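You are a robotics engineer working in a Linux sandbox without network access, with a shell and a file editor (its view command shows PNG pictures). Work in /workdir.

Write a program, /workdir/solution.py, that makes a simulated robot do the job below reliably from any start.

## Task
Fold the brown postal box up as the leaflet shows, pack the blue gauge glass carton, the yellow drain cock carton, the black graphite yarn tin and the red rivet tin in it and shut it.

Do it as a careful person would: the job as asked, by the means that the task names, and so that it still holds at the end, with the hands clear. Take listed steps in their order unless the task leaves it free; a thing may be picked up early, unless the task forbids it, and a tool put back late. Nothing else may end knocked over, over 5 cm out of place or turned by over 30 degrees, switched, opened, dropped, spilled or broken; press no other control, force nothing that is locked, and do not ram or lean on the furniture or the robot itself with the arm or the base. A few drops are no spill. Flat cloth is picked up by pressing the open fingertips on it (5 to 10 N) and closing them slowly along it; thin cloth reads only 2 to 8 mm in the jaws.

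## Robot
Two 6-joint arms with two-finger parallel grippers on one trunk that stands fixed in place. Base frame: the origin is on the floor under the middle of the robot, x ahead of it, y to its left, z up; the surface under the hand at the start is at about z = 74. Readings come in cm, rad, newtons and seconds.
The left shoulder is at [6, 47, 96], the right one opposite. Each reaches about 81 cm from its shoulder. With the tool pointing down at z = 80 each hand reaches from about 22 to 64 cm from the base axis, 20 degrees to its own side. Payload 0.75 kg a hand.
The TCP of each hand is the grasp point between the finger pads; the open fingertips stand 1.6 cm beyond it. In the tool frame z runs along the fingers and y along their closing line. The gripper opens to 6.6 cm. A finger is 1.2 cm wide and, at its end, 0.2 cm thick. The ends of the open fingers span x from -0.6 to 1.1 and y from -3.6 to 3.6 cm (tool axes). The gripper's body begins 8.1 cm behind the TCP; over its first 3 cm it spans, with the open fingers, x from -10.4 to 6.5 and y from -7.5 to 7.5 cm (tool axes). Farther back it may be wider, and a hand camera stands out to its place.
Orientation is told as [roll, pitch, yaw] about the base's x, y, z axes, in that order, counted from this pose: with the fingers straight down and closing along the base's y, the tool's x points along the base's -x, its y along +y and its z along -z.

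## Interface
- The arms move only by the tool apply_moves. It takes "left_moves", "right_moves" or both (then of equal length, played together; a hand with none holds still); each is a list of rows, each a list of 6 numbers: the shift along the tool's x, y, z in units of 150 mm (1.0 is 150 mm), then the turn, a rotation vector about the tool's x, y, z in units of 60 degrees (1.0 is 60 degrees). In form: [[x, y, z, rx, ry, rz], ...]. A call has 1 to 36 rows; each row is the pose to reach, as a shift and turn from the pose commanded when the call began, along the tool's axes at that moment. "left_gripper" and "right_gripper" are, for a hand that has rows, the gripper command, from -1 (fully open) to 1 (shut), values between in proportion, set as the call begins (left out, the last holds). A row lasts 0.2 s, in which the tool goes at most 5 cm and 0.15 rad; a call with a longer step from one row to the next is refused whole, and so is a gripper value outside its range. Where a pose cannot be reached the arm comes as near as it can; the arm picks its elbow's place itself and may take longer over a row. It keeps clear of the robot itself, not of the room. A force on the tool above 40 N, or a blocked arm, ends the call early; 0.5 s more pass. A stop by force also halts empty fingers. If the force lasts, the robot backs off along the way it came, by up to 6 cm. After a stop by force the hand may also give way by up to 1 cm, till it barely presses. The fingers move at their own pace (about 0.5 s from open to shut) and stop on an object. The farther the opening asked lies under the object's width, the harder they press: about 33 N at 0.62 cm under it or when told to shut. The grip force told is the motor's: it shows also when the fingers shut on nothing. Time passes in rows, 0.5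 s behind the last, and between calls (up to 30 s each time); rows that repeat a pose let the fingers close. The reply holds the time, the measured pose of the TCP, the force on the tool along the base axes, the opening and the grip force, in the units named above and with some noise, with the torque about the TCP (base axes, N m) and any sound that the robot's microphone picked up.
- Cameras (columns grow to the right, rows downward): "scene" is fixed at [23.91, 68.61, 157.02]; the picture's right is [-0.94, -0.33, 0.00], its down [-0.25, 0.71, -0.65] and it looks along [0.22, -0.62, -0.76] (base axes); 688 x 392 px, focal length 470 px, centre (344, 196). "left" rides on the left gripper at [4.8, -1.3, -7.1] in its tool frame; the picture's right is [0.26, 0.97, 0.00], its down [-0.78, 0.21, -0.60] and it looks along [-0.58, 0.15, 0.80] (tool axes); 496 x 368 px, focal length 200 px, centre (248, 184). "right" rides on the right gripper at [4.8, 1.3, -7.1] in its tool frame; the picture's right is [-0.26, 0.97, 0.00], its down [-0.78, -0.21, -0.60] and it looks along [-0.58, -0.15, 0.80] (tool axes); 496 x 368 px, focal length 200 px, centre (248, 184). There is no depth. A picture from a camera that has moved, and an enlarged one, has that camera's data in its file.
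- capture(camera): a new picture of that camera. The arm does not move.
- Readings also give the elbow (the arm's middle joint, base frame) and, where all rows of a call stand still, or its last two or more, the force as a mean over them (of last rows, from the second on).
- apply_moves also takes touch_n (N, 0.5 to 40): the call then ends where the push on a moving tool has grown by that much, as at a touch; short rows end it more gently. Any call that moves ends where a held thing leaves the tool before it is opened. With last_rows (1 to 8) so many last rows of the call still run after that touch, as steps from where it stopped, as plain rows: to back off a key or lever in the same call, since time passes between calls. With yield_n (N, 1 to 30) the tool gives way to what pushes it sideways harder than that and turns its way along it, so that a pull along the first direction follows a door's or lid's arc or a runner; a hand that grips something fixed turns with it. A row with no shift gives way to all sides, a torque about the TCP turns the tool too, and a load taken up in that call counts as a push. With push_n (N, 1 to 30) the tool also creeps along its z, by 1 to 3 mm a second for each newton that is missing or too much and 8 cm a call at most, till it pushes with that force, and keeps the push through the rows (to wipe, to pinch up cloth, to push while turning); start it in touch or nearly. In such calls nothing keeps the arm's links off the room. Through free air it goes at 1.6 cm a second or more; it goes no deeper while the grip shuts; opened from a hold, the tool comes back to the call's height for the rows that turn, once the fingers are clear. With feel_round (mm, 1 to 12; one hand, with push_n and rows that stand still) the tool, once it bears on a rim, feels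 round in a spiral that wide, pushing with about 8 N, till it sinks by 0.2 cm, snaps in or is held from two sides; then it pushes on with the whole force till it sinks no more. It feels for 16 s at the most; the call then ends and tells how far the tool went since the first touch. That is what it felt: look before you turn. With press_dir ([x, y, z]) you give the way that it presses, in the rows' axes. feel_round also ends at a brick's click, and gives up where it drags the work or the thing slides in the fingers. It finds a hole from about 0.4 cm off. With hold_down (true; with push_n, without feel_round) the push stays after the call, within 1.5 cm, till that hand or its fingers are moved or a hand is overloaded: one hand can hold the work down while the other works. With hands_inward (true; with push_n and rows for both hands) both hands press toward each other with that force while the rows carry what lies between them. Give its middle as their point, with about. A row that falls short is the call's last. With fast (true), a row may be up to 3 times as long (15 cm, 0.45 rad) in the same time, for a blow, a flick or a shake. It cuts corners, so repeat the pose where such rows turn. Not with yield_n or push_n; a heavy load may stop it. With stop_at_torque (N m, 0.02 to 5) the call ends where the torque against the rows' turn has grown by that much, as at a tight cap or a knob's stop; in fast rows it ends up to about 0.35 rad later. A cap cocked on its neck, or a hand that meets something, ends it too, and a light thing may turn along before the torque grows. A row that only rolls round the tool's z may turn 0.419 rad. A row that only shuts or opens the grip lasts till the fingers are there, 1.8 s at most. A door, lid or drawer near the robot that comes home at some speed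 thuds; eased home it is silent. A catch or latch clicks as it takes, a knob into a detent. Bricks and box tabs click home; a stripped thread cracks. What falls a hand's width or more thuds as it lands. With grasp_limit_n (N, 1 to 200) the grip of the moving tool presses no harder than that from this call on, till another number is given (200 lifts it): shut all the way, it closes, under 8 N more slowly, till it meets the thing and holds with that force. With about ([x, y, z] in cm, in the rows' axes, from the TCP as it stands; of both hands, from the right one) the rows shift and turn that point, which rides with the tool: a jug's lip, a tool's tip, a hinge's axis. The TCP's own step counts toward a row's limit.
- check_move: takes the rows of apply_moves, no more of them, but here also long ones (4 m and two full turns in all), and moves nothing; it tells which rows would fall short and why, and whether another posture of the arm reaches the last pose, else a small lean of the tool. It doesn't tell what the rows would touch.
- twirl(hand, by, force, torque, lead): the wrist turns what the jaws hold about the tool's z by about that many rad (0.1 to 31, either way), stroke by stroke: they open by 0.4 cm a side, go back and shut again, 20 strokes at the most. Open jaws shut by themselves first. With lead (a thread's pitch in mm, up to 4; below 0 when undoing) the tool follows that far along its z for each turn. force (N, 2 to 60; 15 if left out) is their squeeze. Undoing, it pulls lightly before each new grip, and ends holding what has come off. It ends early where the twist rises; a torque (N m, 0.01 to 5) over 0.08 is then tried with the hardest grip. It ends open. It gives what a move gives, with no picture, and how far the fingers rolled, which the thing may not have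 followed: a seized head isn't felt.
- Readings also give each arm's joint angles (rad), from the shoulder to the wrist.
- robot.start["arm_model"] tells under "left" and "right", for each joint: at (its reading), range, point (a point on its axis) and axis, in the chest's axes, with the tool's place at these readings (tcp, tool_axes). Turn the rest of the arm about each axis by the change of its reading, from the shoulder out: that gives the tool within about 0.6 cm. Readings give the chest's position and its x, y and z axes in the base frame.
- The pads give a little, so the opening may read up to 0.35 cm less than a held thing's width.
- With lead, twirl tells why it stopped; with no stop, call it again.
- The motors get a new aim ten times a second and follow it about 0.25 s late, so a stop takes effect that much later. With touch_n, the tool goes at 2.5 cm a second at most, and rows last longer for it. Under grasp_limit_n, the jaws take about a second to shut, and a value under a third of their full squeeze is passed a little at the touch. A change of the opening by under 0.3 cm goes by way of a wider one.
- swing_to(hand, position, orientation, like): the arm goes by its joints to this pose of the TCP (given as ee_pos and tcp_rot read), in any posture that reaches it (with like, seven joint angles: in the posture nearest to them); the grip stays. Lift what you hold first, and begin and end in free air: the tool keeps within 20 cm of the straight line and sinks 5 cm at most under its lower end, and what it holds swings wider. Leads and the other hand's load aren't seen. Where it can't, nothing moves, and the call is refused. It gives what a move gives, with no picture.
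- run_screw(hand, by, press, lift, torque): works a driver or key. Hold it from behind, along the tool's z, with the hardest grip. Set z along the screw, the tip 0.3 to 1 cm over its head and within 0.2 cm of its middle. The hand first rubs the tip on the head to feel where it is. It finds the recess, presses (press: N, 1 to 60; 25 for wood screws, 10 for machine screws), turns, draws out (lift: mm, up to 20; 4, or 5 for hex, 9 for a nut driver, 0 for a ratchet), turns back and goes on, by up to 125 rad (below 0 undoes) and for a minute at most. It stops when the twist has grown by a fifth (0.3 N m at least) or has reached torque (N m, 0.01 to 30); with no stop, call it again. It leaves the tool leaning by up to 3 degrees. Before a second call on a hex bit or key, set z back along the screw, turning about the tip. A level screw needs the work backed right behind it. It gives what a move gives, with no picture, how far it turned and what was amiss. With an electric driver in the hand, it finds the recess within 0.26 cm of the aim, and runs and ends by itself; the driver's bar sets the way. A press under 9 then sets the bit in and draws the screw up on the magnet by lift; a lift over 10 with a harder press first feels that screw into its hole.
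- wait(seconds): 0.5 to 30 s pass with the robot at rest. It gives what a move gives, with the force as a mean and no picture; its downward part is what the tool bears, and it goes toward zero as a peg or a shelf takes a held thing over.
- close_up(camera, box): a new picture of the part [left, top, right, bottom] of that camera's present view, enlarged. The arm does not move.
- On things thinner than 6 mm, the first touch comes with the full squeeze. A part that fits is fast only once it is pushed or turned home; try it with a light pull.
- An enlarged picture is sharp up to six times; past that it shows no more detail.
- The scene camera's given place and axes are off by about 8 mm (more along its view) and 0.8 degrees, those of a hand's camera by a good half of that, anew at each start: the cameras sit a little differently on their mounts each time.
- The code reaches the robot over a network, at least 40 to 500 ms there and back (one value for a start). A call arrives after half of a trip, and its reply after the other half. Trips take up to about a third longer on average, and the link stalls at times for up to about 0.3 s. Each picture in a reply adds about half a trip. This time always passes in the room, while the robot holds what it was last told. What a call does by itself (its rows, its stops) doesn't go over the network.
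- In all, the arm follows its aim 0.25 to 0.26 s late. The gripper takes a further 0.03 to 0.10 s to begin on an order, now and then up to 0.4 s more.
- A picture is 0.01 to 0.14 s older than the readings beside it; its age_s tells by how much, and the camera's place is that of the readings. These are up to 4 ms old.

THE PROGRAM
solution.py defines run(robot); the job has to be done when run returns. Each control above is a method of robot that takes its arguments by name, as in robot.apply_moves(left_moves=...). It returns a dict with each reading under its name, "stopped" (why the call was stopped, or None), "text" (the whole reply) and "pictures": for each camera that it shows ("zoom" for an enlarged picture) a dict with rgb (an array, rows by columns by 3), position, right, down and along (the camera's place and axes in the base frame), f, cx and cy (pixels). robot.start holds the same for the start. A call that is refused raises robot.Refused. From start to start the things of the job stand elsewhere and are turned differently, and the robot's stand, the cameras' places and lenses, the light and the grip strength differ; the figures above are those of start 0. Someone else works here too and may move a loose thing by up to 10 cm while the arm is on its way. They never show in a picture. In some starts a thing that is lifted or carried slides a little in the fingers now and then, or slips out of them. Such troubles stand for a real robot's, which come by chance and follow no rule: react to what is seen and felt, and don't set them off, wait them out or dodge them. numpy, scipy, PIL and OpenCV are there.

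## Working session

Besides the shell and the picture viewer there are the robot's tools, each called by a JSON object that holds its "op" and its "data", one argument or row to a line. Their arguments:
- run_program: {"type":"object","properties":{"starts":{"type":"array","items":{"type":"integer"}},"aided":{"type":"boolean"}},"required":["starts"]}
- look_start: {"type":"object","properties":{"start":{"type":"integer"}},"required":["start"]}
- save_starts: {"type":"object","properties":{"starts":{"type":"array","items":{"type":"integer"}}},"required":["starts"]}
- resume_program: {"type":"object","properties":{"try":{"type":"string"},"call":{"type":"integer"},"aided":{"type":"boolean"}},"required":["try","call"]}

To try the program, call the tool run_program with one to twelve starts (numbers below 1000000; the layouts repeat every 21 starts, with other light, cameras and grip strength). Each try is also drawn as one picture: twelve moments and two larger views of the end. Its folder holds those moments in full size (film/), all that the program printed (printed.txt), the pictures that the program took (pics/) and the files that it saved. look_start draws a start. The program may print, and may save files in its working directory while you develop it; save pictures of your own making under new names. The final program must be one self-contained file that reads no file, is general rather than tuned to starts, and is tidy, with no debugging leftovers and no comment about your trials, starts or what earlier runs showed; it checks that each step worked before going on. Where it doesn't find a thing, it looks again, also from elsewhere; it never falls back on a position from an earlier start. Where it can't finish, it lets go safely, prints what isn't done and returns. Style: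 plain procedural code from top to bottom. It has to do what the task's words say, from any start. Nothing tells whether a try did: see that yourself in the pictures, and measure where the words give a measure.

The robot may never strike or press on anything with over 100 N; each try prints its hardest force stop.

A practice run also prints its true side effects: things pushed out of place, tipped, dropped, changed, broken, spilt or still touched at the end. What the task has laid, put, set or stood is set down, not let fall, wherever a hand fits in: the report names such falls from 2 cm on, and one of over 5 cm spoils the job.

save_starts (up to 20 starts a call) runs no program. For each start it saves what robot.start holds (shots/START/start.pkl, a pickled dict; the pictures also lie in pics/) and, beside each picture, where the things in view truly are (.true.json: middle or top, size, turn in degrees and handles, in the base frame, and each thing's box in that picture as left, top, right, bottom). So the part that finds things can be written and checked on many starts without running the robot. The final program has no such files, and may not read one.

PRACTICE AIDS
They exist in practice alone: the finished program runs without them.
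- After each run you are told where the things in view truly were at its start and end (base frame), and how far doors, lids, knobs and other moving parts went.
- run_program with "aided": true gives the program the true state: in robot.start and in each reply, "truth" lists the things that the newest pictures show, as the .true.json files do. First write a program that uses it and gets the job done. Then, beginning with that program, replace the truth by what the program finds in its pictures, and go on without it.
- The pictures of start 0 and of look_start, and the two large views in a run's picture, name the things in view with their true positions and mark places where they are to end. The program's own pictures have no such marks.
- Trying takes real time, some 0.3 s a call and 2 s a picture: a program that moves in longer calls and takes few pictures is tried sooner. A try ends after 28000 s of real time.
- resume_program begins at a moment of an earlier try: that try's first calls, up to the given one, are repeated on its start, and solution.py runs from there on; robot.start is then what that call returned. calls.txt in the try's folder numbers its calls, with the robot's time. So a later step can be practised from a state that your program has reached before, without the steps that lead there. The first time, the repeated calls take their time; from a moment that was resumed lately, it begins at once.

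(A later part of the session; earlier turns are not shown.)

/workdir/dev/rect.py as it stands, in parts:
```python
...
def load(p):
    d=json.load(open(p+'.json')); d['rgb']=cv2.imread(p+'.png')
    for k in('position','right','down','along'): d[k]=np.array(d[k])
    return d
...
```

View /workdir/start0/pics/000_scene.png

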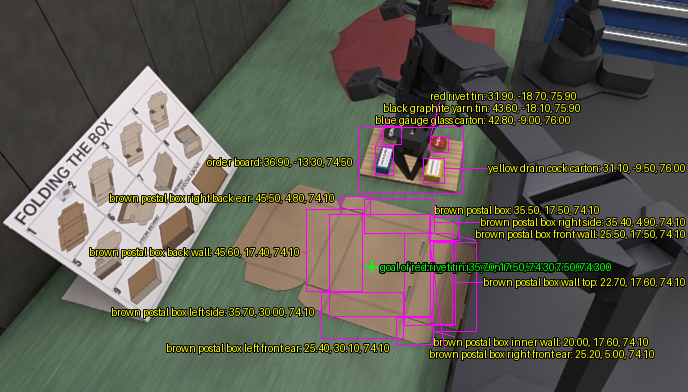

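```bash
cd /workdir; for n in 043 044 045 046 047 049 050 051; do echo "== $n"; cut -c1-190 runs/${n}_start10/log.txt | grep -v "^  text" | tail -22; done 2>/dev/null | head -130
```

```text
== 043
  !! IK right [43.48 10.16 77.32] [ 1.08  1.23  0.    0.49 -0.39  1.07  1.51]
  !! short right [-0.76 -0.78  1.2 ] 0deg goal [43.48 10.16 77.32] #156
[around] #156 t=308.2 box=[44.9, 21.5, 74.1] -15 rs=73 rfe=77 lbe=79 rbe=77 | r off=[0. 0. 0.] F=[ -9. -19.   4.] w=3.17
  !! IK right [43.48 10.16 77.32] [ 1.08  1.23  0.    0.49 -0.39  1.04  1.52]
  !! short right [-0.56 -0.38  1.42] 1deg goal [43.48 10.16 77.32] #157
  !! IK right [42.92  9.77 78.74] [ 1.08  1.23  0.    0.51 -0.41  0.98  1.55]
[held] #158 t=311.7 box=[45.8, 22.2, 74.3] -16 tilt=1 rs=66 rfe=77 lbe=79 rbe=77 | r off=[0. 0. 0.] F=[2. 5. 0.] w=0.19
  !! STOP left #160 stopped in row 5 (left hand): the force on the tool passed its limit at 40 N (the readings are from 
[behind] #160 t=315.3 box=[45.8, 22.2, 74.2] -16 tilt=1 rs=66 lfe=78 rfe=77 rbe=77 | l off=[0. 0. 0.] F=[-2.  1.  1.] w=0.0 | r off=[ 0.  -0.1 -0.1] F=[ 5. 10.  1.] w=0.19
  !! STOP left #161 stopped in row 3 (left hand): the force on the tool passed its limit at 50 N (the readings are from 
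[up] #161 t=316.6 box=[45.9, 22.1, 74.2] -16 tilt=1 rs=66 lfe=78 rfe=77 rbe=77 | l off=[0. 0. 0.] F=[ 2. -1.  8.] w=0.26 | r off=[ 0.  -0.1 -0.1] F=[ 6.  8. -1.] w=0.19
[bent] #162 t=324.0 box=[45.9, 22.1, 74.2] -16 ls=68 rs=66 lfe=78 rfe=77 lbe=79 rbe=77 | l off=[0.1 0.  0.5] F=[-8.  6.  2.] w=0.28 | r off=[ 0.  -0.  -0.2] F=[ 2.  6. -0.] w=0.19
[over] #164 t=326.5 box=[45.8, 22.1, 74.2] -16 ls=68 rs=66 lfe=78 rfe=77 lbe=79 rbe=77 | l off=[0.2 0.1 0.4] F=[10. -7. -6.] w=0.28 | r off=[ 0.  -0.  -0.2] F=[2. 4. 0.] w=0.19
[open] #169 t=331.5 box=[45.8, 22.1, 74.2] -16 ls=68 rs=66 lfe=78 rfe=77 lbe=79 rbe=77 | l off=[ 0.3 -0.   0.3] F=[ 9. -6. -5.] w=5.79 | r off=[ 0.  -0.  -0.2] F=[2. 3. 0.] w=0.19
[down 4.2] #170 t=332.8 box=[45.8, 22.1, 74.2] -16 ls=68 rs=66 lfe=78 rfe=77 lbe=79 rbe=77 | l off=[ 0.1 -0.   0.5] F=[-7.  6.  3.] w=4.97 | r off=[ 0.  -0.  -0.2] F=[ 2.  4. -0.] w=0.19
[down 3.6] #171 t=334.1 box=[45.8, 22.1, 74.2] -16 ls=68 rs=66 lfe=78 rfe=77 lbe=79 rbe=77 | l off=[0.1 0.  0.5] F=[-8.  5.  3.] w=3.99 | r off=[ 0.  -0.  -0.2] F=[ 2.  3. -1.] w=0.19
[down 2.2] #173 t=335.8 box=[45.8, 22.1, 74.2] -16 ls=68 rs=66 lfe=78 rfe=77 lbe=79 rbe=77 | l off=[ 0.1 -0.1  0.4] F=[-9.  5.  3.] w=3.05 | r off=[ 0.  -0.  -0.2] F=[2. 3. 0.] w=0.19
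[down 1.6] #174 t=337.1 box=[45.8, 22.1, 74.2] -16 ls=68 rs=66 lfe=78 rfe=77 lbe=79 rbe=77 | l off=[ 0.3 -0.1  0.4] F=[ 2. -1.  4.] w=2.07 | r off=[ 0.  -0.  -0.2] F=[ 2.  2. -1.] w=0.19
[squeezed] #175 t=338.9 box=[45.8, 22.1, 74.2] -16 ls=68 rs=66 lfe=78 rfe=77 lbe=79 rbe=77 | l off=[ 0.2 -0.   0. ] F=[ 7. -5. -2.] w=0.02 | r off=[ 0.  -0.  -0.2] F=[1. 2. 0.] w=0.19
[released] #177 t=342.2 box=[45.8, 22.1, 74.2] -16 ls=68 rs=66 lfe=78 rfe=77 rbe=77 | l off=[0.1 0.1 0.3] F=[ 1. -0. -7.] w=3.48
   seen 46.0 22.2 -16.3 ls=68 rs=66 lfe=78 rfe=77 lbe=79 rbe=77 73 | true 45.8 22.1 -16.1 ls=68 rs=66 lfe=78 rfe=77 lbe=79 rbe=77
[end] #181 t=345.2 box=[45.8, 22.1, 74.2] -16 rs=66 rfe=77 lbe=79 rbe=77
== 044
resumed 277.5 277.5
[around] #144 t=282.0 box=[38.1, 30.5, 74.2] -1 ls=68 rs=74 lfe=79 lbe=79 rbe=77 | l off=[-0.2  0.1 -0.1] F=[-3.  1.  4.] w=3.17
[placed] #146 t=287.0 box=[38.2, 19.5, 74.4] -6 tilt=2 ls=68 rs=73 lfe=79 lbe=73 rbe=76 fw=2 | l off=[-0.2 -0.   0. ] F=[-10.   3.   4.] w=0.21
[released] #148 t=290.1 box=[38.2, 19.5, 74.2] -6 ls=68 rs=73 lfe=79 lbe=73 rbe=76 | l off=[ 0.1  0.  -0.2] F=[ 0. -0. -7.] w=2.48
   seen 38.3 19.5 -6.6 ls=68 rs=73 lfe=79 rfe=78 lbe=73 rbe=76 76 | true 38.2 19.5 -6.2 ls=68 rs=73 lfe=79 rfe=78 lbe=73 rbe=76
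[around] #153 t=297.9 box=[38.2, 19.5, 74.2] -6 rs=73 rfe=78 lbe=73 rbe=76 | r off=[-0.  -0.1 -0.1] F=[ -8. -16.   4.] w=3.21
[held] #155 t=301.6 box=[38.5, 19.9, 74.1] -6 rs=71 rfe=78 lbe=73 rbe=76 | r off=[ 0.3  0.4 -0. ] F=[ -6. -13.  11.] w=0.19
== 045
resumed 293.1 293.1
[around] #153 t=297.5 box=[38.2, 19.5, 74.2] -6 rs=73 rfe=78 lbe=73 rbe=76 | r off=[-0.1 -0.3 -0. ] F=[ -8. -15.   4.] w=3.21
[placed] #155 t=301.4 box=[41.3, 18.6, 74.3] 0 tilt=1 rs=71 rfe=78 lbe=73 rbe=76 | r off=[-0.   0.1 -0.1] F=[-11. -17.   3.] w=0.19
[held] #156 t=303.4 box=[41.6, 19.2, 74.1] 0 rs=71 rfe=78 lbe=73 rbe=76 | r off=[ 0.3  0.5 -0.4] F=[ -9. -15.  11.] w=0.19
== 046
resumed 293.1 293.1
[around] #153 t=297.5 box=[38.2, 19.5, 74.2] -6 rs=73 rfe=78 lbe=73 rbe=76 | r off=[-0.  -0.2 -0.1] F=[ -8. -15.   4.] w=3.21
[placed] #155 t=301.4 box=[41.2, 18.6, 74.3] 0 tilt=1 rs=71 rfe=78 lbe=73 rbe=76 | r off=[-0.1  0.1 -0.1] F=[-11. -18.   3.] w=0.19
[held] #156 t=303.4 box=[41.5, 19.2, 74.1] 0 rs=71 rfe=78 lbe=73 rbe=76 | r off=[ 0.3  0.6 -0.3] F=[-10. -15.  11.] w=0.19
  !! short left [-1.42 -0.08  1.79] 0deg goal [25.98 13.87 75.83] #159
[poked] #159 t=308.4 box=[41.6, 19.3, 74.1] 0 rs=70 lfe=79 rfe=78 rbe=76 | l off=[0. 0. 0.] F=[-2.  4.  5.] w=5.0 | r off=[ 0.4  0.7 -0.3] F=[ -9. -15.  15.] w=0.19
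[lifted] #160 t=311.8 box=[41.6, 19.3, 74.1] 0 rs=70 lfe=79 rfe=78 rbe=76 | l off=[ 0.1 -0.1  0.2] F=[-0.  1. -8.] w=5.0 | r off=[ 0.4  0.7 -0.3] F=[ -7. -12.  14.] w=0.19
[raised] #162 t=315.8 box=[41.6, 19.3, 74.1] 0 rs=70 lfe=79 rfe=78 rbe=76 | l off=[ 0.1 -0.2  0.4] F=[-6.  9.  1.] w=5.0 | r off=[ 0.4  0.7 -0.3] F=[ -5. -10.  13.] w=0.19
[back] #163 t=319.2 box=[41.6, 19.4, 74.1] 1 rs=70 lfe=79 rfe=78 rbe=76 | l off=[-0.2 -0.   0.1] F=[ 0. -1. -8.] w=5.0 | r off=[ 0.4  0.8 -0.4] F=[-4. -6. 13.] w=0.19
[up] #166 t=326.4 box=[41.6, 19.4, 74.1] 1 rs=70 lfe=79 rfe=78 rbe=76 | l off=[ 0.2 -0.2  0.3] F=[-0. -0. -8.] w=0.0 | r off=[ 0.5  0.8 -0.4] F=[-2. -2. 13.] w=0.19
[open] #167 t=328.2 box=[41.6, 19.4, 74.1] 1 rs=70 lfe=79 rfe=78 rbe=76 | l off=[ 0.1 -0.2  0.3] F=[ 7. -9. -4.] w=5.83 | r off=[ 0.5  0.8 -0.4] F=[-2. -3. 14.] w=0.19
[bent] #168 t=331.6 box=[41.6, 19.4, 74.1] 1 rs=70 lfe=79 rfe=78 rbe=76 | l off=[ 0.1 -0.3  0.5] F=[-5.  6.  3.] w=5.83 | r off=[ 0.5  0.8 -0.4] F=[-2. -2. 14.] w=0.19
[over] #170 t=334.0 box=[41.6, 19.4, 74.1] 1 ls=68 rs=70 lfe=79 rfe=78 rbe=76 | l off=[-0.1 -0.1  0.4] F=[-2.  1.  4.] w=5.83 | r off=[ 0.4  0.8 -0.4] F=[-2. -3. 14.] w=0.19
[down 4.2] #172 t=335.8 box=[41.6, 19.4, 74.1] 1 ls=68 rs=70 lfe=79 rfe=78 rbe=76 | l off=[ 0.2 -0.2  0.4] F=[-6.  6.  4.] w=5.01 | r off=[ 0.4  0.8 -0.4] F=[-2. -4. 14.] w=0.19
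[down 3.6] #173 t=336.9 box=[41.6, 19.5, 74.1] 1 ls=68 rs=70 lfe=79 rfe=79 rbe=76 | l off=[ 0.2 -0.3  0.4] F=[-7.  6.  4.] w=4.06 | r off=[ 0.5  0.8 -0.4] F=[-2. -5. 14.] w=0.19
[down 2.2] #175 t=338.6 box=[41.7, 19.5, 74.1] 1 ls=68 rs=70 lfe=79 rfe=84 rbe=76 | l off=[ 0.2 -0.3  0.5] F=[-8.  7.  3.] w=3.14 | r off=[ 0.5  0.8 -0.4] F=[-4. -5. 14.] w=0.19
[down 1.8] #176 t=339.9 box=[41.7, 19.5, 74.1] 1 ls=68 rs=70 lfe=79 rfe=86 rbe=76 | l off=[ 0.3 -0.3  0.4] F=[-3.  1.  3.] w=2.14 | r off=[ 0.5  0.8 -0.4] F=[-4. -5. 14.] w=0.19
[squeezed] #177 t=341.7 box=[41.7, 19.5, 74.1] 1 ls=68 rs=70 lfe=79 rfe=90 rbe=76 | l off=[ 0.3 -0.3  0.4] F=[ 6. -6.  1.] w=0.19 | r off=[ 0.5  0.8 -0.4] F=[-3. -4. 14.] w=0.19
[released] #180 t=345.3 box=[41.7, 19.5, 74.1] 1 rs=70 lfe=79 rfe=78 rbe=76 | l off=[0.2 0.1 0.3] F=[ 4. -3. -6.] w=3.5
   seen 41.7 19.6 0.6 ls=68 rs=70 lfe=79 rfe=78 lbe=73 rbe=76 75 | true 41.7 19.5 0.8 ls=68 rs=70 lfe=79 rfe=78 lbe=73 rbe=76
[end] #184 t=348.4 box=[41.7, 19.5, 74.1] 1 rs=70 rfe=78 lbe=73 rbe=76
== 047
resumed 293.1 293.1
[around] #153 t=297.5 box=[38.2, 19.5, 74.2] -6 rs=73 rfe=78 lbe=73 rbe=76 | r off=[ 0.  -0.1 -0. ] F=[ -7. -14.   2.] w=3.21
[placed] #155 t=301.5 box=[41.4, 18.5, 74.3] 0 tilt=1 rs=71 rfe=78 lbe=73 rbe=76 | r off=[-0.1  0.  -0.1] F=[-12. -19.   4.] w=0.17
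[held] #156 t=303.4 box=[41.8, 19.1, 74.1] 0 rs=71 rfe=78 lbe=73 rbe=76 | r off=[ 0.3  0.5 -0.3] F=[ -9. -15.  10.] w=0.17
  !! short left [-1.08 -0.02  1.15] 0deg goal [27.21 13.85 75.67] #159
[poked] #159 t=308.3 box=[41.8, 19.2, 74.1] 0 rs=71 lfe=79 rfe=78 rbe=76 | l off=[0. 0. 0.] F=[-2.  3.  5.] w=6.61 | r off=[ 0.3  0.5 -0.3] F=[ -7. -12.  14.] w=0.17
[lifted] #160 t=311.5 box=[41.8, 19.2, 74.1] 0 rs=70 lfe=79 rfe=78 rbe=76 | l off=[-0.  -0.2  0.2] F=[-1.  0. -8.] w=6.61 | r off=[ 0.3  0.6 -0.3] F=[ -9. -15.  14.] w=0.17
[raised] #162 t=315.5 box=[42.2, 19.2, 74.1] 0 rs=69 lfe=79 rfe=78 rbe=76 | l off=[-0.6 -0.4  0.5] F=[-12.  12.   4.] w=6.52 | r off=[ 0.7  0.5 -0.4] F=[ -6. -10.  14.] w=0.18
[back] #163 t=318.8 box=[42.2, 19.2, 74.1] 0 rs=70 lfe=79 rfe=78 rbe=76 | l off=[-0.2 -0.1  0.1] F=[ 1. -0. -7.] w=6.59 | r off=[ 0.7  0.5 -0.3] F=[ -6. -10.  14.] w=0.17
[up] #166 t=325.9 box=[42.2, 19.2, 74.1] 0 rs=70 lfe=79 rfe=78 rbe=76 | l off=[-0.   0.3  0.2] F=[-0.  0. -9.] w=0.0 | r off=[ 0.7  0.5 -0.4] F=[-5. -8. 14.] w=0.17
[open] #167 t=327.6 box=[42.2, 19.2, 74.1] 0 rs=70 lfe=79 rfe=78 rbe=76 | l off=[-0.   0.3  0.1] F=[ 7. -9. -5.] w=5.8 | r off=[ 0.7  0.5 -0.4] F=[ -8. -14.  15.] w=0.17
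[bent] #168 t=330.9 box=[42.2, 19.2, 74.1] 0 rs=70 lfe=79 rfe=78 rbe=76 | l off=[-0.   0.1  0.2] F=[-7.  6.  3.] w=5.8 | r off=[ 0.7  0.5 -0.4] F=[-2. -1. 12.] w=0.17
[over] #170 t=333.4 box=[42.2, 19.2, 74.1] 0 ls=68 rs=70 lfe=79 rfe=78 rbe=76 | l off=[-0.1  0.3  0.3] F=[-2.  1.  5.] w=5.8 | r off=[ 0.7  0.6 -0.4] F=[-3. -4. 14.] w=0.17
[down 4.2] #172 t=335.2 box=[42.2, 19.3, 74.1] 0 ls=68 rs=70 lfe=79 rfe=78 rbe=76 | l off=[0.  0.1 0.3] F=[-6.  6.  2.] w=5.02 | r off=[ 0.7  0.6 -0.4] F=[-3. -5. 14.] w=0.17
[down 3.6] #173 t=336.4 box=[42.2, 19.3, 74.1] 0 ls=68 rs=70 lfe=79 rfe=78 rbe=76 | l off=[-0.1  0.1  0.2] F=[-6.  7.  2.] w=4.02 | r off=[ 0.7  0.6 -0.4] F=[-3. -5. 13.] w=0.17
[down 2.2] #175 t=338.1 box=[42.2, 19.3, 74.1] 0 ls=68 rs=70 lfe=79 rfe=80 rbe=76 | l off=[0.  0.  0.3] F=[-8.  6.  4.] w=3.1 | r off=[ 0.7  0.6 -0.4] F=[-2. -5. 14.] w=0.17
[down 1.8] #176 t=339.5 box=[42.2, 19.3, 74.1] 0 ls=68 rs=70 lfe=79 rfe=83 rbe=76 | l off=[ 0.3 -0.1  0.3] F=[0. 0. 3.] w=2.11 | r off=[ 0.7  0.6 -0.4] F=[-2. -4. 14.] w=0.17
[squeezed] #177 t=341.2 box=[42.2, 19.3, 74.1] 0 ls=68 rs=70 lfe=79 rfe=89 rbe=76 | l off=[ 0.4 -0.   0.3] F=[ 8. -6.  0.] w=0.19 | r off=[ 0.7  0.6 -0.4] F=[-2. -4. 14.] w=0.17
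[released] #180 t=344.9 box=[42.2, 19.3, 74.1] 0 rs=70 lfe=79 rfe=78 rbe=76 | l off=[0.  0.4 0.2] F=[ 4. -4. -7.] w=3.49
   seen 42.3 19.4 -0.0 ls=68 rs=70 lfe=79 rfe=78 lbe=73 rbe=76 75 | true 42.2 19.3 0.0 ls=68 rs=70 lfe=79 rfe=78 lbe=73 rbe=76
[end] #184 t=347.9 box=[42.2, 19.3, 74.1] 0 rs=70 rfe=78 lbe=73 rbe=76
== 049
resumed 294.2 294.2
[carried] #151 t=296.9 box=[40.5, 18.9, 74.2] -1 ls=68 rs=82 lfe=78 rfe=79 rbe=77 fw=18 | l off=[-0.   0.2 -0.2] F=[-6. 10.  3.] w=0.16
[released] #153 t=300.1 box=[40.5, 18.9, 74.2] -1 ls=68 rs=74 lfe=78 rfe=78 rbe=77 fw=18 | l off=[ 0.1  0.2 -0.4] F=[ 0. -1. -6.] w=2.46
   seen 40.6 18.9 -1.2 ls=68 rs=74 lfe=78 rfe=78 lbe=79 rbe=77 fw=18 77 | true 40.5 18.9 -0.8 ls=68 rs=74 lfe=78 rfe=78 lbe=79 rbe=77 fw=18
[around] #158 t=308.3 box=[40.5, 18.9, 74.2] -1 rs=74 rfe=78 lbe=79 rbe=77 fw=18 | r off=[-0.1  0.2 -0.1] F=[-11. -19.   3.] w=3.18
[placed] #160 t=311.3 box=[41.4, 18.5, 74.3] 0 tilt=1 rs=71 rfe=78 lbe=79 rbe=77 fw=18 | r off=[ 0.  -0.  -0.1] F=[-11. -18.   2.] w=0.19
[held] #161 t=313.3 box=[41.8, 19.0, 74.1] 0 rs=71 rfe=78 lbe=79 rbe=77 fw=18 | r off=[ 0.4  0.5 -0.5] F=[-10. -15.  10.] w=0.19
  !! short left [-6.57 -0.04 -6.36] 0deg goal [28.9  14.14 83.69] #164
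[up] #164 t=318.2 box=[41.9, 19.2, 74.1] 0 rs=71 lfe=78 rfe=78 rbe=77 fw=18 | l off=[0. 0. 0.] F=[ 1. -1.  4.] w=0.0 | r off=[ 0.5  0.6 -0.5] F=[ -8. -12.  14.] w=0.19
[open] #165 t=326.0 box=[44.7, 18.1, 74.1] -4 rs=70 lfe=78 rfe=78 rbe=76 fw=55 wt=9 iw=8 | l off=[-0.2 -0.1 -0.4] F=[-2. -0. -8.] w=5.79 | r off=[ 2.6 -0.7 -0.5] F=[ -3. -10.  14.] w=0.2
[bent] #166 t=329.4 box=[44.7, 18.1, 74.1] -4 rs=70 lfe=100 rfe=102 rbe=76 fw=94 wt=6 iw=5 | l off=[-0.1 -0.4 -0.1] F=[-8.  6.  5.] w=5.78 | r off=[ 2.6 -0.6 -0.5] F=[-2. -9. 13.] w=0.2
[over] #168 t=331.9 box=[44.7, 18.1, 74.1] -4 rs=69 lfe=138 rfe=152 rbe=76 fw=106 wt=6 iw=2 | l off=[-0.2 -0.7  0.5] F=[-10.   8.  20.] w=5.74 | r off=[ 2.6 -0.7 -0.6] F=[-1. -9. 14.] w=0.2
  !! short left [ 0.22 -1.11  1.42] 3deg goal [35.35 14.14 79.09] #170
[down 4.2] #170 t=333.7 box=[44.7, 18.2, 74.1] -4 rs=67 lfe=140 rfe=155 rbe=76 fw=108 wt=10 iw=2 | l off=[ 0.2 -1.1  1.4] F=[-16.  13.  27.] w=5.0 | r off=[ 2.6 -0.7 -0.6] F=[-2. -8. 14.] w=
  !! short left [ 0.49 -1.06  1.42] 4deg goal [35.26 14.14 78.85] #171
[down 3.6] #171 t=334.8 box=[44.7, 18.2, 74.1] -4 rs=68 lfe=138 rfe=155 rbe=76 fw=107 | l off=[ 0.5 -1.1  1.4] F=[-12.   9.  23.] w=3.94 | r off=[ 2.6 -0.7 -0.6] F=[-1. -6. 14.] w=0.2
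  !! STOP left #173 stopped in row 3 (left hand): the force on the tool passed its limit at 40 N (the readings are from 
[squeezed] #174 t=338.5 box=[45.0, 18.0, 74.1] -4 rs=69 lfe=90 rfe=90 rbe=76 fw=90 wt=2 iw=2 | l off=[ 0.3 -0.5  0.6] F=[-1.  1.  9.] w=0.02 | r off=[ 2.8 -0.7 -0.6] F=[ 9. 12. -2.] w=0.16
[released] #177 t=343.2 box=[45.5, 17.8, 74.2] -4 rs=69 lfe=85 rfe=90 rbe=76 fw=82 wt=2 iw=2 | l off=[ 0.2 -0.1 -0. ] F=[ 8. -7. -5.] w=3.47
   seen 45.5 18.1 -4.8 ls=68 rs=69 lfe=85 rfe=90 lbe=79 rbe=76 fw=82 wt=2 iw=2 50 | true 45.4 17.8 -4.0 ls=68 rs=69 lfe=85 rfe=90 lbe=79 rbe=76 fw=60
[end] #181 t=346.3 box=[45.4, 17.8, 74.1] -4 rs=69 rfe=90 rbe=76 fw=60
== 050
13 [-0. -1. -0.] 0 0 [78.25, 74.75, 74.75, 74.75, 72.25, 72.25]
20 [-0. -1. -0.] 0 0 [78.25, 74.75, 74.75, 74.75, 72.25, 72.25]
30 [-0. -1. -0.] 0 0 [78.25, 74.75, 74.75, 74.75, 72.25, 72.25]
13 [-1. -0. -0.] 0 0 [77.5, 75.0, 74.75, 72.25, 72.25, 72.25]
13 [-0. -1. -0.] -12 0 [74.0, 73.5, 73.25, 72.25, 72.25, 72.25]
13 [-0. -1. -0.] 0 6.6 [80, 80, 79.5, 74.75, 72.25, 72.25]
== 051
[released] #153 t=300.1 box=[40.5, 18.9, 74.2] -1 ls=68 rs=74 lfe=78 rfe=78 rbe=77 fw=18 | l off=[ 0.1  0.2 -0.4] F=[ 0. -1. -6.] w=2.46
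   seen 40.6 18.9 -1.3 ls=68 rs=74 lfe=78 rfe=78 lbe=79 rbe=77 fw=18 74 | true 40.5 18.9 -0.8 ls=68 rs=74 lfe=78 rfe=78 lbe=79 rbe=77 fw=18
[around] #158 t=308.3 box=[40.5, 18.9, 74.2] -1 rs=74 rfe=78 lbe=79 rbe=77 fw=18 | r off=[-0.1  0.2 -0.1] F=[-11. -19.   3.] w=3.18
[placed] #160 t=311.5 box=[42.0, 18.5, 74.4] 0 tilt=1 rs=71 rfe=78 lbe=79 rbe=77 fw=18 | r off=[ 0.  0. -0.] F=[-12. -19.   2.] w=0.19
[held] #161 t=313.5 box=[42.3, 19.0, 74.1] 0 rs=71 rfe=78 lbe=79 rbe=77 fw=18 | r off=[ 0.3  0.4 -0.5] F=[-10. -15.  10.] w=0.19
(array([23.29, 13.52, 77.36]), array([[-0.  , -1.  , -0.04],
       [-0.96,  0.01, -0.27],
       [ 0.27,  0.04, -0.96]]))
[up] #164 t=322.1 box=[42.6, 19.2, 74.4] 0 tilt=1 rs=71 lfe=78 rfe=78 rbe=77 fw=51 wt=10 iw=9 | l off=[-0.3  0.  -0.2] F=[-3.  2. -6.] w=0.02 | r off=[ 0.7  0.7 -0.5] F=[ -8. -12.  14.] w=0.
[open] #165 t=323.9 box=[42.9, 19.0, 74.2] 0 rs=70 lfe=80 rfe=81 rbe=77 fw=68 wt=11 iw=9 | l off=[-0.  -0.  -0.3] F=[ 5. -7. -3.] w=5.74 | r off=[ 1.   0.4 -0.5] F=[ -6. -12.  14.] w=0.19
[bent] #166 t=327.2 box=[43.0, 19.1, 74.1] 0 rs=70 lfe=120 rfe=130 rbe=77 fw=100 wt=15 iw=10 | l off=[-0.3 -0.5  0. ] F=[-9.  6.  6.] w=5.75 | r off=[ 1.   0.5 -0.5] F=[ 1.  2. 13.] w=0.19
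[over] #168 t=329.7 box=[43.0, 19.1, 74.1] 0 rs=69 lfe=146 rfe=148 rbe=77 fw=105 wt=51 iw=12 | l off=[ 0.6 -0.5  0.8] F=[ 0. -1. 15.] w=5.83 | r off=[ 1.   0.5 -0.5] F=[-0. -1. 13.] w=0.19
  !! short left [ 0.82 -0.58  1.67] 3deg goal [35.85 14.14 79.09] #170
[down 4.2] #170 t=331.5 box=[43.0, 19.1, 74.1] 0 rs=70 lfe=149 rfe=149 rbe=77 fw=105 wt=53 iw=12 | l off=[ 0.8 -0.6  1.7] F=[-14.  15.  27.] w=5.02 | r off=[ 1.1  0.5 -0.5] F=[ 3.  2. 12.] w
  !! short left [ 1.45 -0.58  2.2 ] 4deg goal [35.76 14.14 78.85] #171
[down 3.6] #171 t=332.6 box=[43.0, 19.1, 74.1] 0 ls=70 rs=70 lfe=150 rfe=149 rbe=77 fw=104 wt=54 iw=12 | l off=[ 1.4 -0.6  2.2] F=[-10.  11.  29.] w=4.03 | r off=[ 1.1  0.5 -0.5] F=[ 3.  0. 
  !! STOP left #173 stopped in row 3 (left hand): the force on the tool passed its limit at 42 N (the readings are from 
  !! STOP left #174 stopped in row 5 (left hand): the force on the tool passed its limit at 40 N (the readings are from 
[squeezed] #174 t=335.8 box=[43.4, 18.9, 74.1] 0 ls=70 rs=70 lfe=137 rfe=136 rbe=77 fw=101 wt=55 iw=8 | l off=[0. 0. 0.] F=[-2. 10. 37.] w=0.01 | r off=[ 1.4  0.3 -0.5] F=[ 7. 11. -1.] w=0.1
[released] #177 t=339.2 box=[43.7, 18.9, 74.2] -1 rs=70 lfe=87 rfe=88 rbe=76 fw=59 wt=30 iw=2 | l off=[ 0.5 -0.   0.3] F=[10. -9. -3.] w=3.51
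```

```bash
cd /workdir; grep -l "upright" runs/*/log.txt; for f in $(grep -l "upright" runs/*/log.txt); do echo $f; cut -c1-200 $f | grep -v "^  text" | head -40; done; ls runs/042_start10 | head -40
```

```text
runs/042_start10/log.txt
runs/042_start10/log.txt
resumed 69.1 69.1
[down [-0.37 -0.3   0.49]] #60 t=85.7 box=[39.6, 28.1, 74.2] 26  | r off=[-0.2  0.3  0.5] F=[-1.  1.  8.] w=0.0
[hold [0.54 0.93 0.49]] #61 t=88.0 box=[39.6, 28.1, 74.2] 26  | r off=[0.7 1.5 0.5] F=[-5. -8. 18.] w=0.0
[poke v=14.68 z=0.48] #66 t=97.9 box=[39.9, 28.0, 74.2] 26  | l off=[0.3 0.5 0. ] F=[-6.  9. -8.] w=6.6
[8 reach 25.0] #67 t=100.1 box=[40.0, 27.9, 75.4] 25 tilt=7 ls=3 rs=7 bw=2 | l off=[ 0.1 -0.1 -0. ] F=[  2.   9. -11.] w=6.6
[28 reach 24.8] #68 t=102.0 box=[40.4, 27.1, 78.5] 26 tilt=25 ls=13 rs=25 bw=7 | l off=[ 0.1 -0.2 -0.2] F=[-7.  8. -4.] w=6.6
[32 reach 24.4] #69 t=103.8 box=[40.5, 26.9, 78.8] 25 tilt=27 ls=28 rs=27 bw=8 | l off=[ 0.3 -0.7 -0.1] F=[-6.  8. -2.] w=6.6
[released] #70 t=106.8 box=[40.0, 28.0, 74.6] 25 tilt=2 ls=10 rs=2 | l off=[-0.  -1.4 -0.2] F=[-1. -1. -8.] w=6.6
[around] #73 t=113.0 box=[40.0, 27.9, 75.0] 25 tilt=5 ls=12 rs=5 | l off=[ 0.  -0.1 -0.3] F=[  4.   2. -12.] w=6.6
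[pinched] #74 t=115.1 box=[39.5, 28.5, 76.3] 26 tilt=12 ls=16 rs=12 bw=3 | l off=[-0.1 -0.7 -0.3] F=[ 10.  -9. -14.] w=0.18
  !! STOP left #75 stopped in row 5 (right hand): the force on the tool passed its limit at 40 N (the readings are from
[raised] #75 t=116.8 box=[39.8, 28.1, 79.1] 26 tilt=23 ls=12 rs=10 | l off=[0. 0. 0.] F=[-0. -1.  3.] w=0.18 | r off=[2.  0.9 0.2] F=[ 6.  8. -1.] w=0.0
  !! short right [ 1.26 -0.18  2.1 ] 8deg goal [42.4  12.7  91.51] #78
[reposed] #82 t=130.8 box=[37.8, 31.3, 75.1] 1 tilt=5 ls=73 rs=10 | l off=[0.1 0.  0.1] F=[-8.  1.  2.] w=0.19
[left side 138] #83 t=133.6 box=[37.5, 30.2, 74.6] 0 tilt=2 ls=134 rs=10 | l off=[0.  0.  0.1] F=[-6.  5.  4.] w=0.19
[left side upright] #85 t=136.8 box=[37.8, 27.1, 74.1] 2 ls=68 rs=10 | l off=[ 0.2 -0.1  0.1] F=[ 9. -3. -6.] w=2.61
[left side 168] #86 t=139.0 box=[37.9, 26.6, 74.1] 3 ls=68 rs=10 | l off=[-0.   0.1 -0. ] F=[-7.  3.  5.] w=2.61
[released] #90 t=145.0 box=[37.6, 28.6, 74.2] 0 ls=61 rs=10 | l off=[ 0.  -0.  -0.2] F=[ 0.  0. -8.] w=3.5
   seen 37.4 28.7 -0.0 ls=89 rs=11 68 | true 37.6 28.6 0.0 ls=61 rs=10
  !! IK left [37.85 11.78 80.04] [ 1.    1.13  0.    0.91 -0.45  1.82  1.02]
[around] #97 t=154.7 box=[37.6, 29.0, 74.2] 0 rs=10 | l off=[-0.3 -0.3 -0. ] F=[ 11. -20.  -4.] w=4.01
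[pinched] #98 t=156.4 box=[37.8, 30.0, 74.1] 0 rs=27 | l off=[-0.1 -0.  -0. ] F=[  7. -11.  -1.] w=0.36
[right side 138] #99 t=163.0 box=[38.6, 28.1, 74.1] -1 ls=61 rs=138 rfe=-3 rbe=-3 | l off=[0.7 0.1 0.7] F=[ 1.  4. 17.] w=0.17
[right side upright] #101 t=166.0 box=[39.0, 31.7, 74.1] -4 ls=61 rs=78 | l off=[-0.1 -0.   0.1] F=[-7.  6.  3.] w=2.56
[right side 168] #102 t=168.2 box=[39.1, 32.4, 74.2] -5 ls=61 rs=75 | l off=[ 0.1 -0.2  0.1] F=[ 2. -1.  5.] w=2.56
[released] #106 t=174.0 box=[38.7, 30.7, 74.1] -3 ls=61 rs=63 | l off=[-0.1 -0.1 -0.6] F=[ 1. -1. -7.] w=3.45
[around] #108 t=178.9 box=[38.7, 30.7, 74.1] -3 ls=61 rs=63 | l off=[0.1 0.3 0.1] F=[2. 2. 6.] w=3.17
[left front ear 152] #111 t=191.7 box=[39.3, 31.3, 74.1] 0 ls=74 rs=63 lfe=150 | l off=[0.1 0.  0.2] F=[-8.  0. 11.] w=0.19
[released] #114 t=198.3 box=[39.2, 30.9, 74.2] -2 ls=68 rs=63 lfe=79 | l off=[-0.  -0.1  0. ] F=[ 0.  0. -8.] w=2.5
[around] #116 t=202.7 box=[39.2, 30.9, 74.2] -2 ls=68 rs=63 lfe=79 | l off=[-0.1 -0.  -0. ] F=[ 1. -2.  5.] w=3.18
[right front ear 152] #119 t=215.4 box=[39.6, 30.4, 74.2] -6 ls=68 rs=71 lfe=79 rfe=147 | l off=[ 0.   0.2 -0. ] F=[-7.  8.  4.] w=0.19
[released] #122 t=222.0 box=[39.6, 30.4, 74.2] -5 ls=68 rs=73 lfe=79 rfe=78 | l off=[ 0.   0.3 -0.2] F=[-0. -0. -8.] w=2.48
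[around] #124 t=228.1 box=[39.6, 30.4, 74.2] -5 ls=68 rs=73 lfe=79 | l off=[ 0.  -0.1 -0. ] F=[3. 1. 4.] w=3.16
[left back ear 152] #127 t=240.8 box=[39.2, 30.7, 74.2] -6 ls=72 rs=73 lfe=79 lbe=148 | l off=[-0.  -0.1  0.1] F=[10. -1. -4.] w=0.18
[released] #130 t=247.5 box=[39.2, 30.6, 74.1] -7 ls=68 rs=73 lfe=79 rfe=78 lbe=79 | l off=[-0.2  0.1 -0.4] F=[ 1.  0. -7.] w=2.5
[around] #132 t=254.2 box=[39.2, 30.6, 74.1] -7 ls=68 rs=73 rfe=78 lbe=79 | l off=[ 0.   0.2 -0.2] F=[ 2. -2.  4.] w=3.17
[right back ear 152] #135 t=267.0 box=[37.9, 30.3, 74.2] -2 ls=68 rs=70 rfe=78 lbe=79 rbe=143 | l off=[ 0.2  0.3 -0.1] F=[ 7. -5. -1.] w=0.19
[released] #138 t=273.8 box=[38.1, 30.5, 74.2] -1 ls=68 rs=74 lfe=79 rfe=78 lbe=79 rbe=77 | l off=[-0.1  0.  -0.4] F=[ 1. -1. -7.] w=2.45
   seen 38.1 30.5 -1.6 ls=68 rs=74 lfe=79 rfe=78 lbe=79 rbe=77 77 | true 38.1 30.5 -1.1 ls=68 rs=74 lfe=79 rfe=78 lbe=79 rbe=77
[end] #143 t=277.5 box=[38.1, 30.5, 74.2] -1 ls=68 rs=74 lfe=79 rfe=78 lbe=79 rbe=77
b.pkl
b.png
c.pkl
c.png
calls.txt
film
film.png
log.txt
ls.pkl
ls.png
pics
printed.txt
raised.pkl
raised.png
rs.pkl
rs.png
solution.py
states.pkl
v20.pkl
v21.pkl
v24.pkl
v25.pkl
```

```bash
cd /workdir; cat dev/v2/off.py; python3 - <<'E'
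import cv2,numpy as np,json,glob
ims=[]
for n in range(20):
    f=sorted(glob.glob(f'shots/{n}/pics/*scene.png'))[0]
    im=cv2.imread(f); c=json.load(open(f.replace('.png','.json')))
    if n==0: print(c)
    eye=np.array(c['position']); C=np.column_stack([c['right'],c['down'],c['along']]); ff=c.get('f') or c.get('focal_px')
    xs,ys=np.meshgrid(np.arange(85,5,-0.4),np.arange(70,-35,-0.4),indexing='ij')
    P=np.stack([xs,ys,xs*0+74],-1); s=(P-eye)@C
    m=(np.array([344,196])+ff*s[...,:2]/s[...,2:]).astype('f4')
    o=cv2.remap(im,m[...,0],m[...,1],cv2.INTER_LINEAR)
    cv2.rectangle(o,(int((70-58)/.4),int((85-52)/.4)),(int((70-8)/.4),int((85-22)/.4)),(0,255,255),1)
    cv2.putText(o,str(n),(4,14),0,0.5,(0,255,255),1); ims.append(o)
cv2.imwrite('/tmp/m.png',np.vstack([np.hstack(ims[i:i+5]) for i in range(0,20,5)]))
E
```

```text
# offline access to the program
import os,sys,pickle,json,glob,time
os.chdir('/tmp')
for _f in ('a_model','b_arms','c_vision','d_steps','y_dev'): exec(compile(open(f'/workdir/dev/v2/{_f}.py').read(),_f,'exec'))
class FakeRobot:
    def __init__(s,start): s.start=start
def load_start(n):
    d=pickle.load(open(f'/workdir/shots/{n}/start.pkl','rb')); begin(FakeRobot(d))
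    for f in glob.glob(f'/workdir/shots/{n}/pics/*.true.json'):
        for o in json.load(open(f))['things']: TR[o['name'].replace('brown postal box ','')]=o
    return d
def load_view(path):
    d=pickle.load(open(path,'rb')); state.update(d['state']); state['reading']=d['reading']; TR.clear(); TR.update(d['truth']); DEV['seen']=d['seen']
    return view_of(d['cam'],d['pic'])
FLAT={'x': 40.0, 'y': 22.0, 'yaw': 0.0, **{name: 0.0 for name in list(PANELS)[1:]}}
{'position': [23.91, 68.61, 157.02], 'right': [-0.9443, -0.3292, 0.0], 'down': [-0.2491, 0.7144, -0.6539], 'along': [0.2153, -0.6174, -0.7566], 'f': 470.4, 'cx': 344.0, 'cy': 196.0, 'age_s': 0.052}
```

View /tmp/m.png

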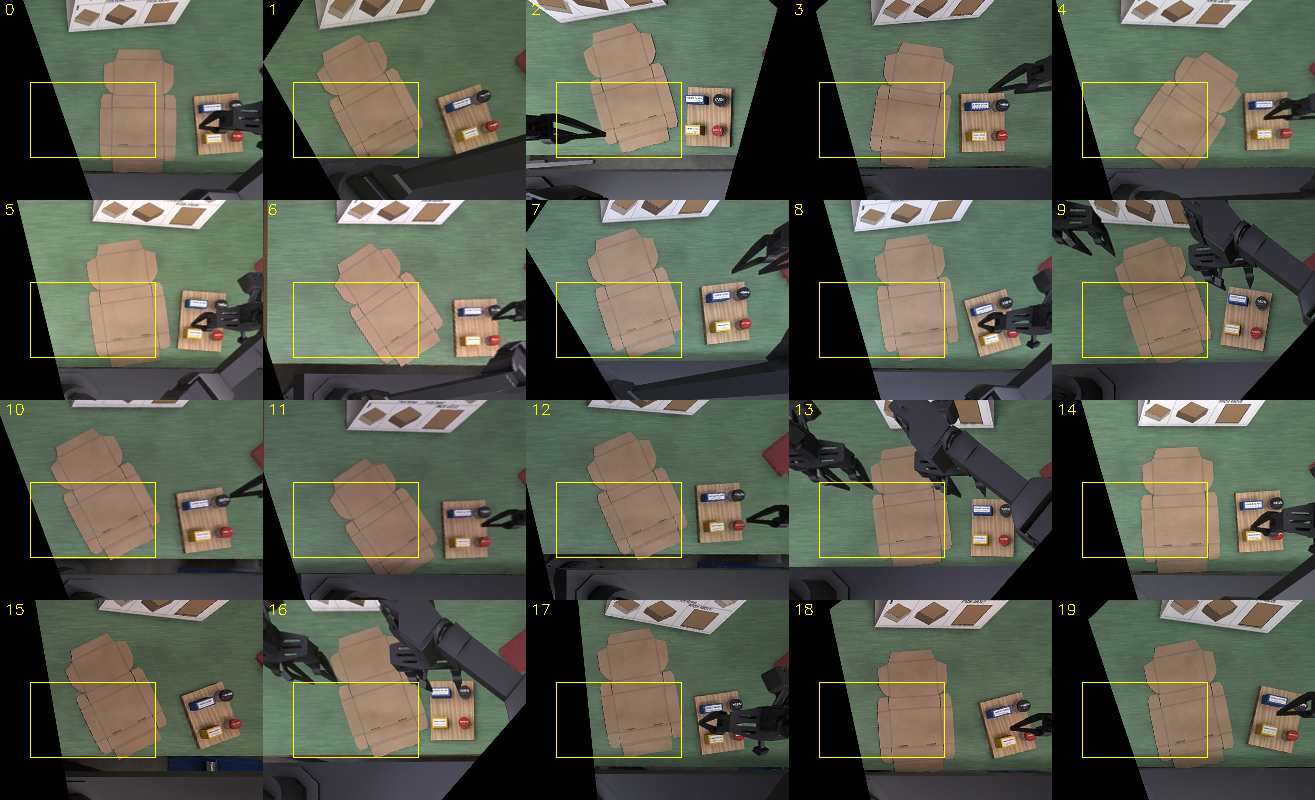

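```bash
cd /workdir; sed -n '/^RESUME/,$p' runs/042_start10/solution.py; sed -n '/^RESUME/,$p' runs/038_start10/solution.py; cut -c1-200 runs/038_start10/log.txt | head -30;  cut -c1-200 runs/038_start3/log.txt | head -30; python3 - <<'E'
import json,glob,numpy as np
for n in range(20):
    T={}
    for f in glob.glob(f'/workdir/shots/{n}/pics/*.true.json'):
        for o in json.load(open(f))['things']: T[o['name']]=o
    b=T.get('order board'); x=T['brown postal box']
    if n==0: print(b)
    print(n,x['centre'][:2],x['yaw']+90,b and (b['centre'][:2],b['yaw']),end=' | ')
E
```

```text
RESUME='/workdir/runs/028_start10'
def body():
    box=true_look()
    box=slide_blank(box,-4*X)
    box=true_look()
    hold_down(box,-3,-14,24)
    for k in range(3):
        box=true_look()
        if prise_up(box,-3): break
    goal={**box,'x':37,'y':31,'yaw':0}
    fold_left_side(box,goal)
    box=find({**goal,'left side':85,'right side':25},('left side','right side'),lid=True); shot('b')
    fold_right_side(box)
    for name in ('left front ear','right front ear','left back ear','right back ear'):
        box=true_look()
        fold_ear(box,name)
    box=find(true_box(),(),lid=True)
    shot('c'); status('end')
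RESUME=None
def body():
    rng=np.random.default_rng(1); data=[]
    for hand in HANDS:
        other='right' if hand=='left' else 'left'
        swing(other,(np.array([30.0,56.0 if other=='left' else -50,102.0]),TOOL_DOWN))
        for k in range(5):
            tip=np.array([rng.uniform(26,48),rng.uniform(5,40) if hand=='left' else rng.uniform(-20,14),rng.uniform(84,90)])
            way=unit((tip-SHOULDER[hand])*[1,1,0])
            pose=tip_pose(tip,axes(leaning(way,lean_for(hand,tip,way,least=rng.uniform(0,30),reach=52)),-way))
            swing(hand,pose); qd=joints_for(hand,as_read(hand,pose,joints(hand)),joints(hand))[0]
            data.append((hand,'swing',None,qd,joints(hand),state['reading'][hand+'_contact_force']))
            for j in range(7):
                q0=qd
                p=(pose[0]+rng.uniform(-3.5,3.5,3),rotation(rng.uniform(-.15,.15,3))@pose[1])
                move(hand,p,step=1.5,hold=1)
                qd=joints_for(hand,p,joints(hand))[0]
                data.append((hand,'move',q0,qd,joints(hand),state['reading'][hand+'_contact_force']))
                if j==3:
                    note(state['robot'].wait(seconds=2)); data.append((hand,'wait',q0,qd,joints(hand),state['reading'][hand+'_contact_force']))
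    pickle.dump(data,open('fr.pkl','wb'))
  !! short right [-0.41 -0.29 -2.28] 3deg goal [45.72 -2.21 87.1 ] #58
  !! short right [-0.26 -0.54 -2.47] 3deg goal [42.92  3.9  87.19] #60
  !! short right [-0.07 -0.4  -2.2 ] 2deg goal [36.52 -0.32 89.35] #82
  !! short right [-0.2  -0.54 -2.39] 3deg goal [34.81  0.18 91.19] #83
  !! short right [-0.4  -0.13 -2.23] 2deg goal [45.72 -2.21 87.1 ] #58
  !! short right [-0.17 -0.42 -2.54] 2deg goal [42.92  3.9  87.19] #60
  !! short right [-0.2  -0.36 -2.19] 2deg goal [36.52 -0.32 89.35] #82
  !! short right [-0.25 -0.62 -2.38] 3deg goal [34.81  0.18 91.19] #83
{'name': 'order board', 'centre': [36.9, -13.3, 74.5], 'size': [17.0, 23.0, 1.0], 'yaw': -85.0, 'tilt': 0, 'foot_top_z': [74.0, 75.0], 'box': [0, 0, 124, 130]}
0 [35.5, 17.5] 0.0 ([36.9, -13.3], -85.0) | 1 [38.4, 24.9] 26.0 ([35.0, -10.1], -73.0) | 2 [43.5, 25.7] 15.0 ([38.0, -4.4], -92.0) | 3 [35.9, 21.8] -9.0 ([35.5, -6.3], -89.0) | 4 [35.3, 18.3] -35.0 ([36.7, -16.4], -88.0) | 5 [37.1, 19.1] 9.0 ([36.4, -9.0], -94.0) | 6 [42.1, 17.0] 34.0 ([37.9, -14.8], -88.0) | 7 [39.8, 24.3] 18.0 ([37.7, -9.7], -84.0) | 8 [39.8, 18.2] 9.0 ([36.2, -11.2], -74.0) | 9 [38.3, 23.7] 17.0 ([37.0, -7.7], -100.0) | 10 [42.6, 28.2] 27.0 ([37.6, -5.9], -82.0) | 11 [34.5, 17.5] 34.0 ([36.0, -11.9], -88.0) | 12 [40.5, 23.7] 24.0 ([39.5, -6.7], -86.0) | 13 [38.2, 21.7] 8.0 ([35.4, -11.2], -91.0) | 14 [35.3, 20.1] 3.0 ([37.4, -10.0], -86.0) | 15 [41.7, 19.9] 26.0 ([39.5, -15.6], -70.0) | 16 [41.6, 20.6] 18.0 ([39.8, -6.6], -89.0) | 17 [40.8, 22.4] 10.0 ([35.5, -8.2], -82.0) | 18 [35.0, 19.5] 4.0 ([36.0, -16.4], -75.0) | 19 [35.9, 16.7] 12.0 ([36.3, -15.7], -103.0) | 
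```

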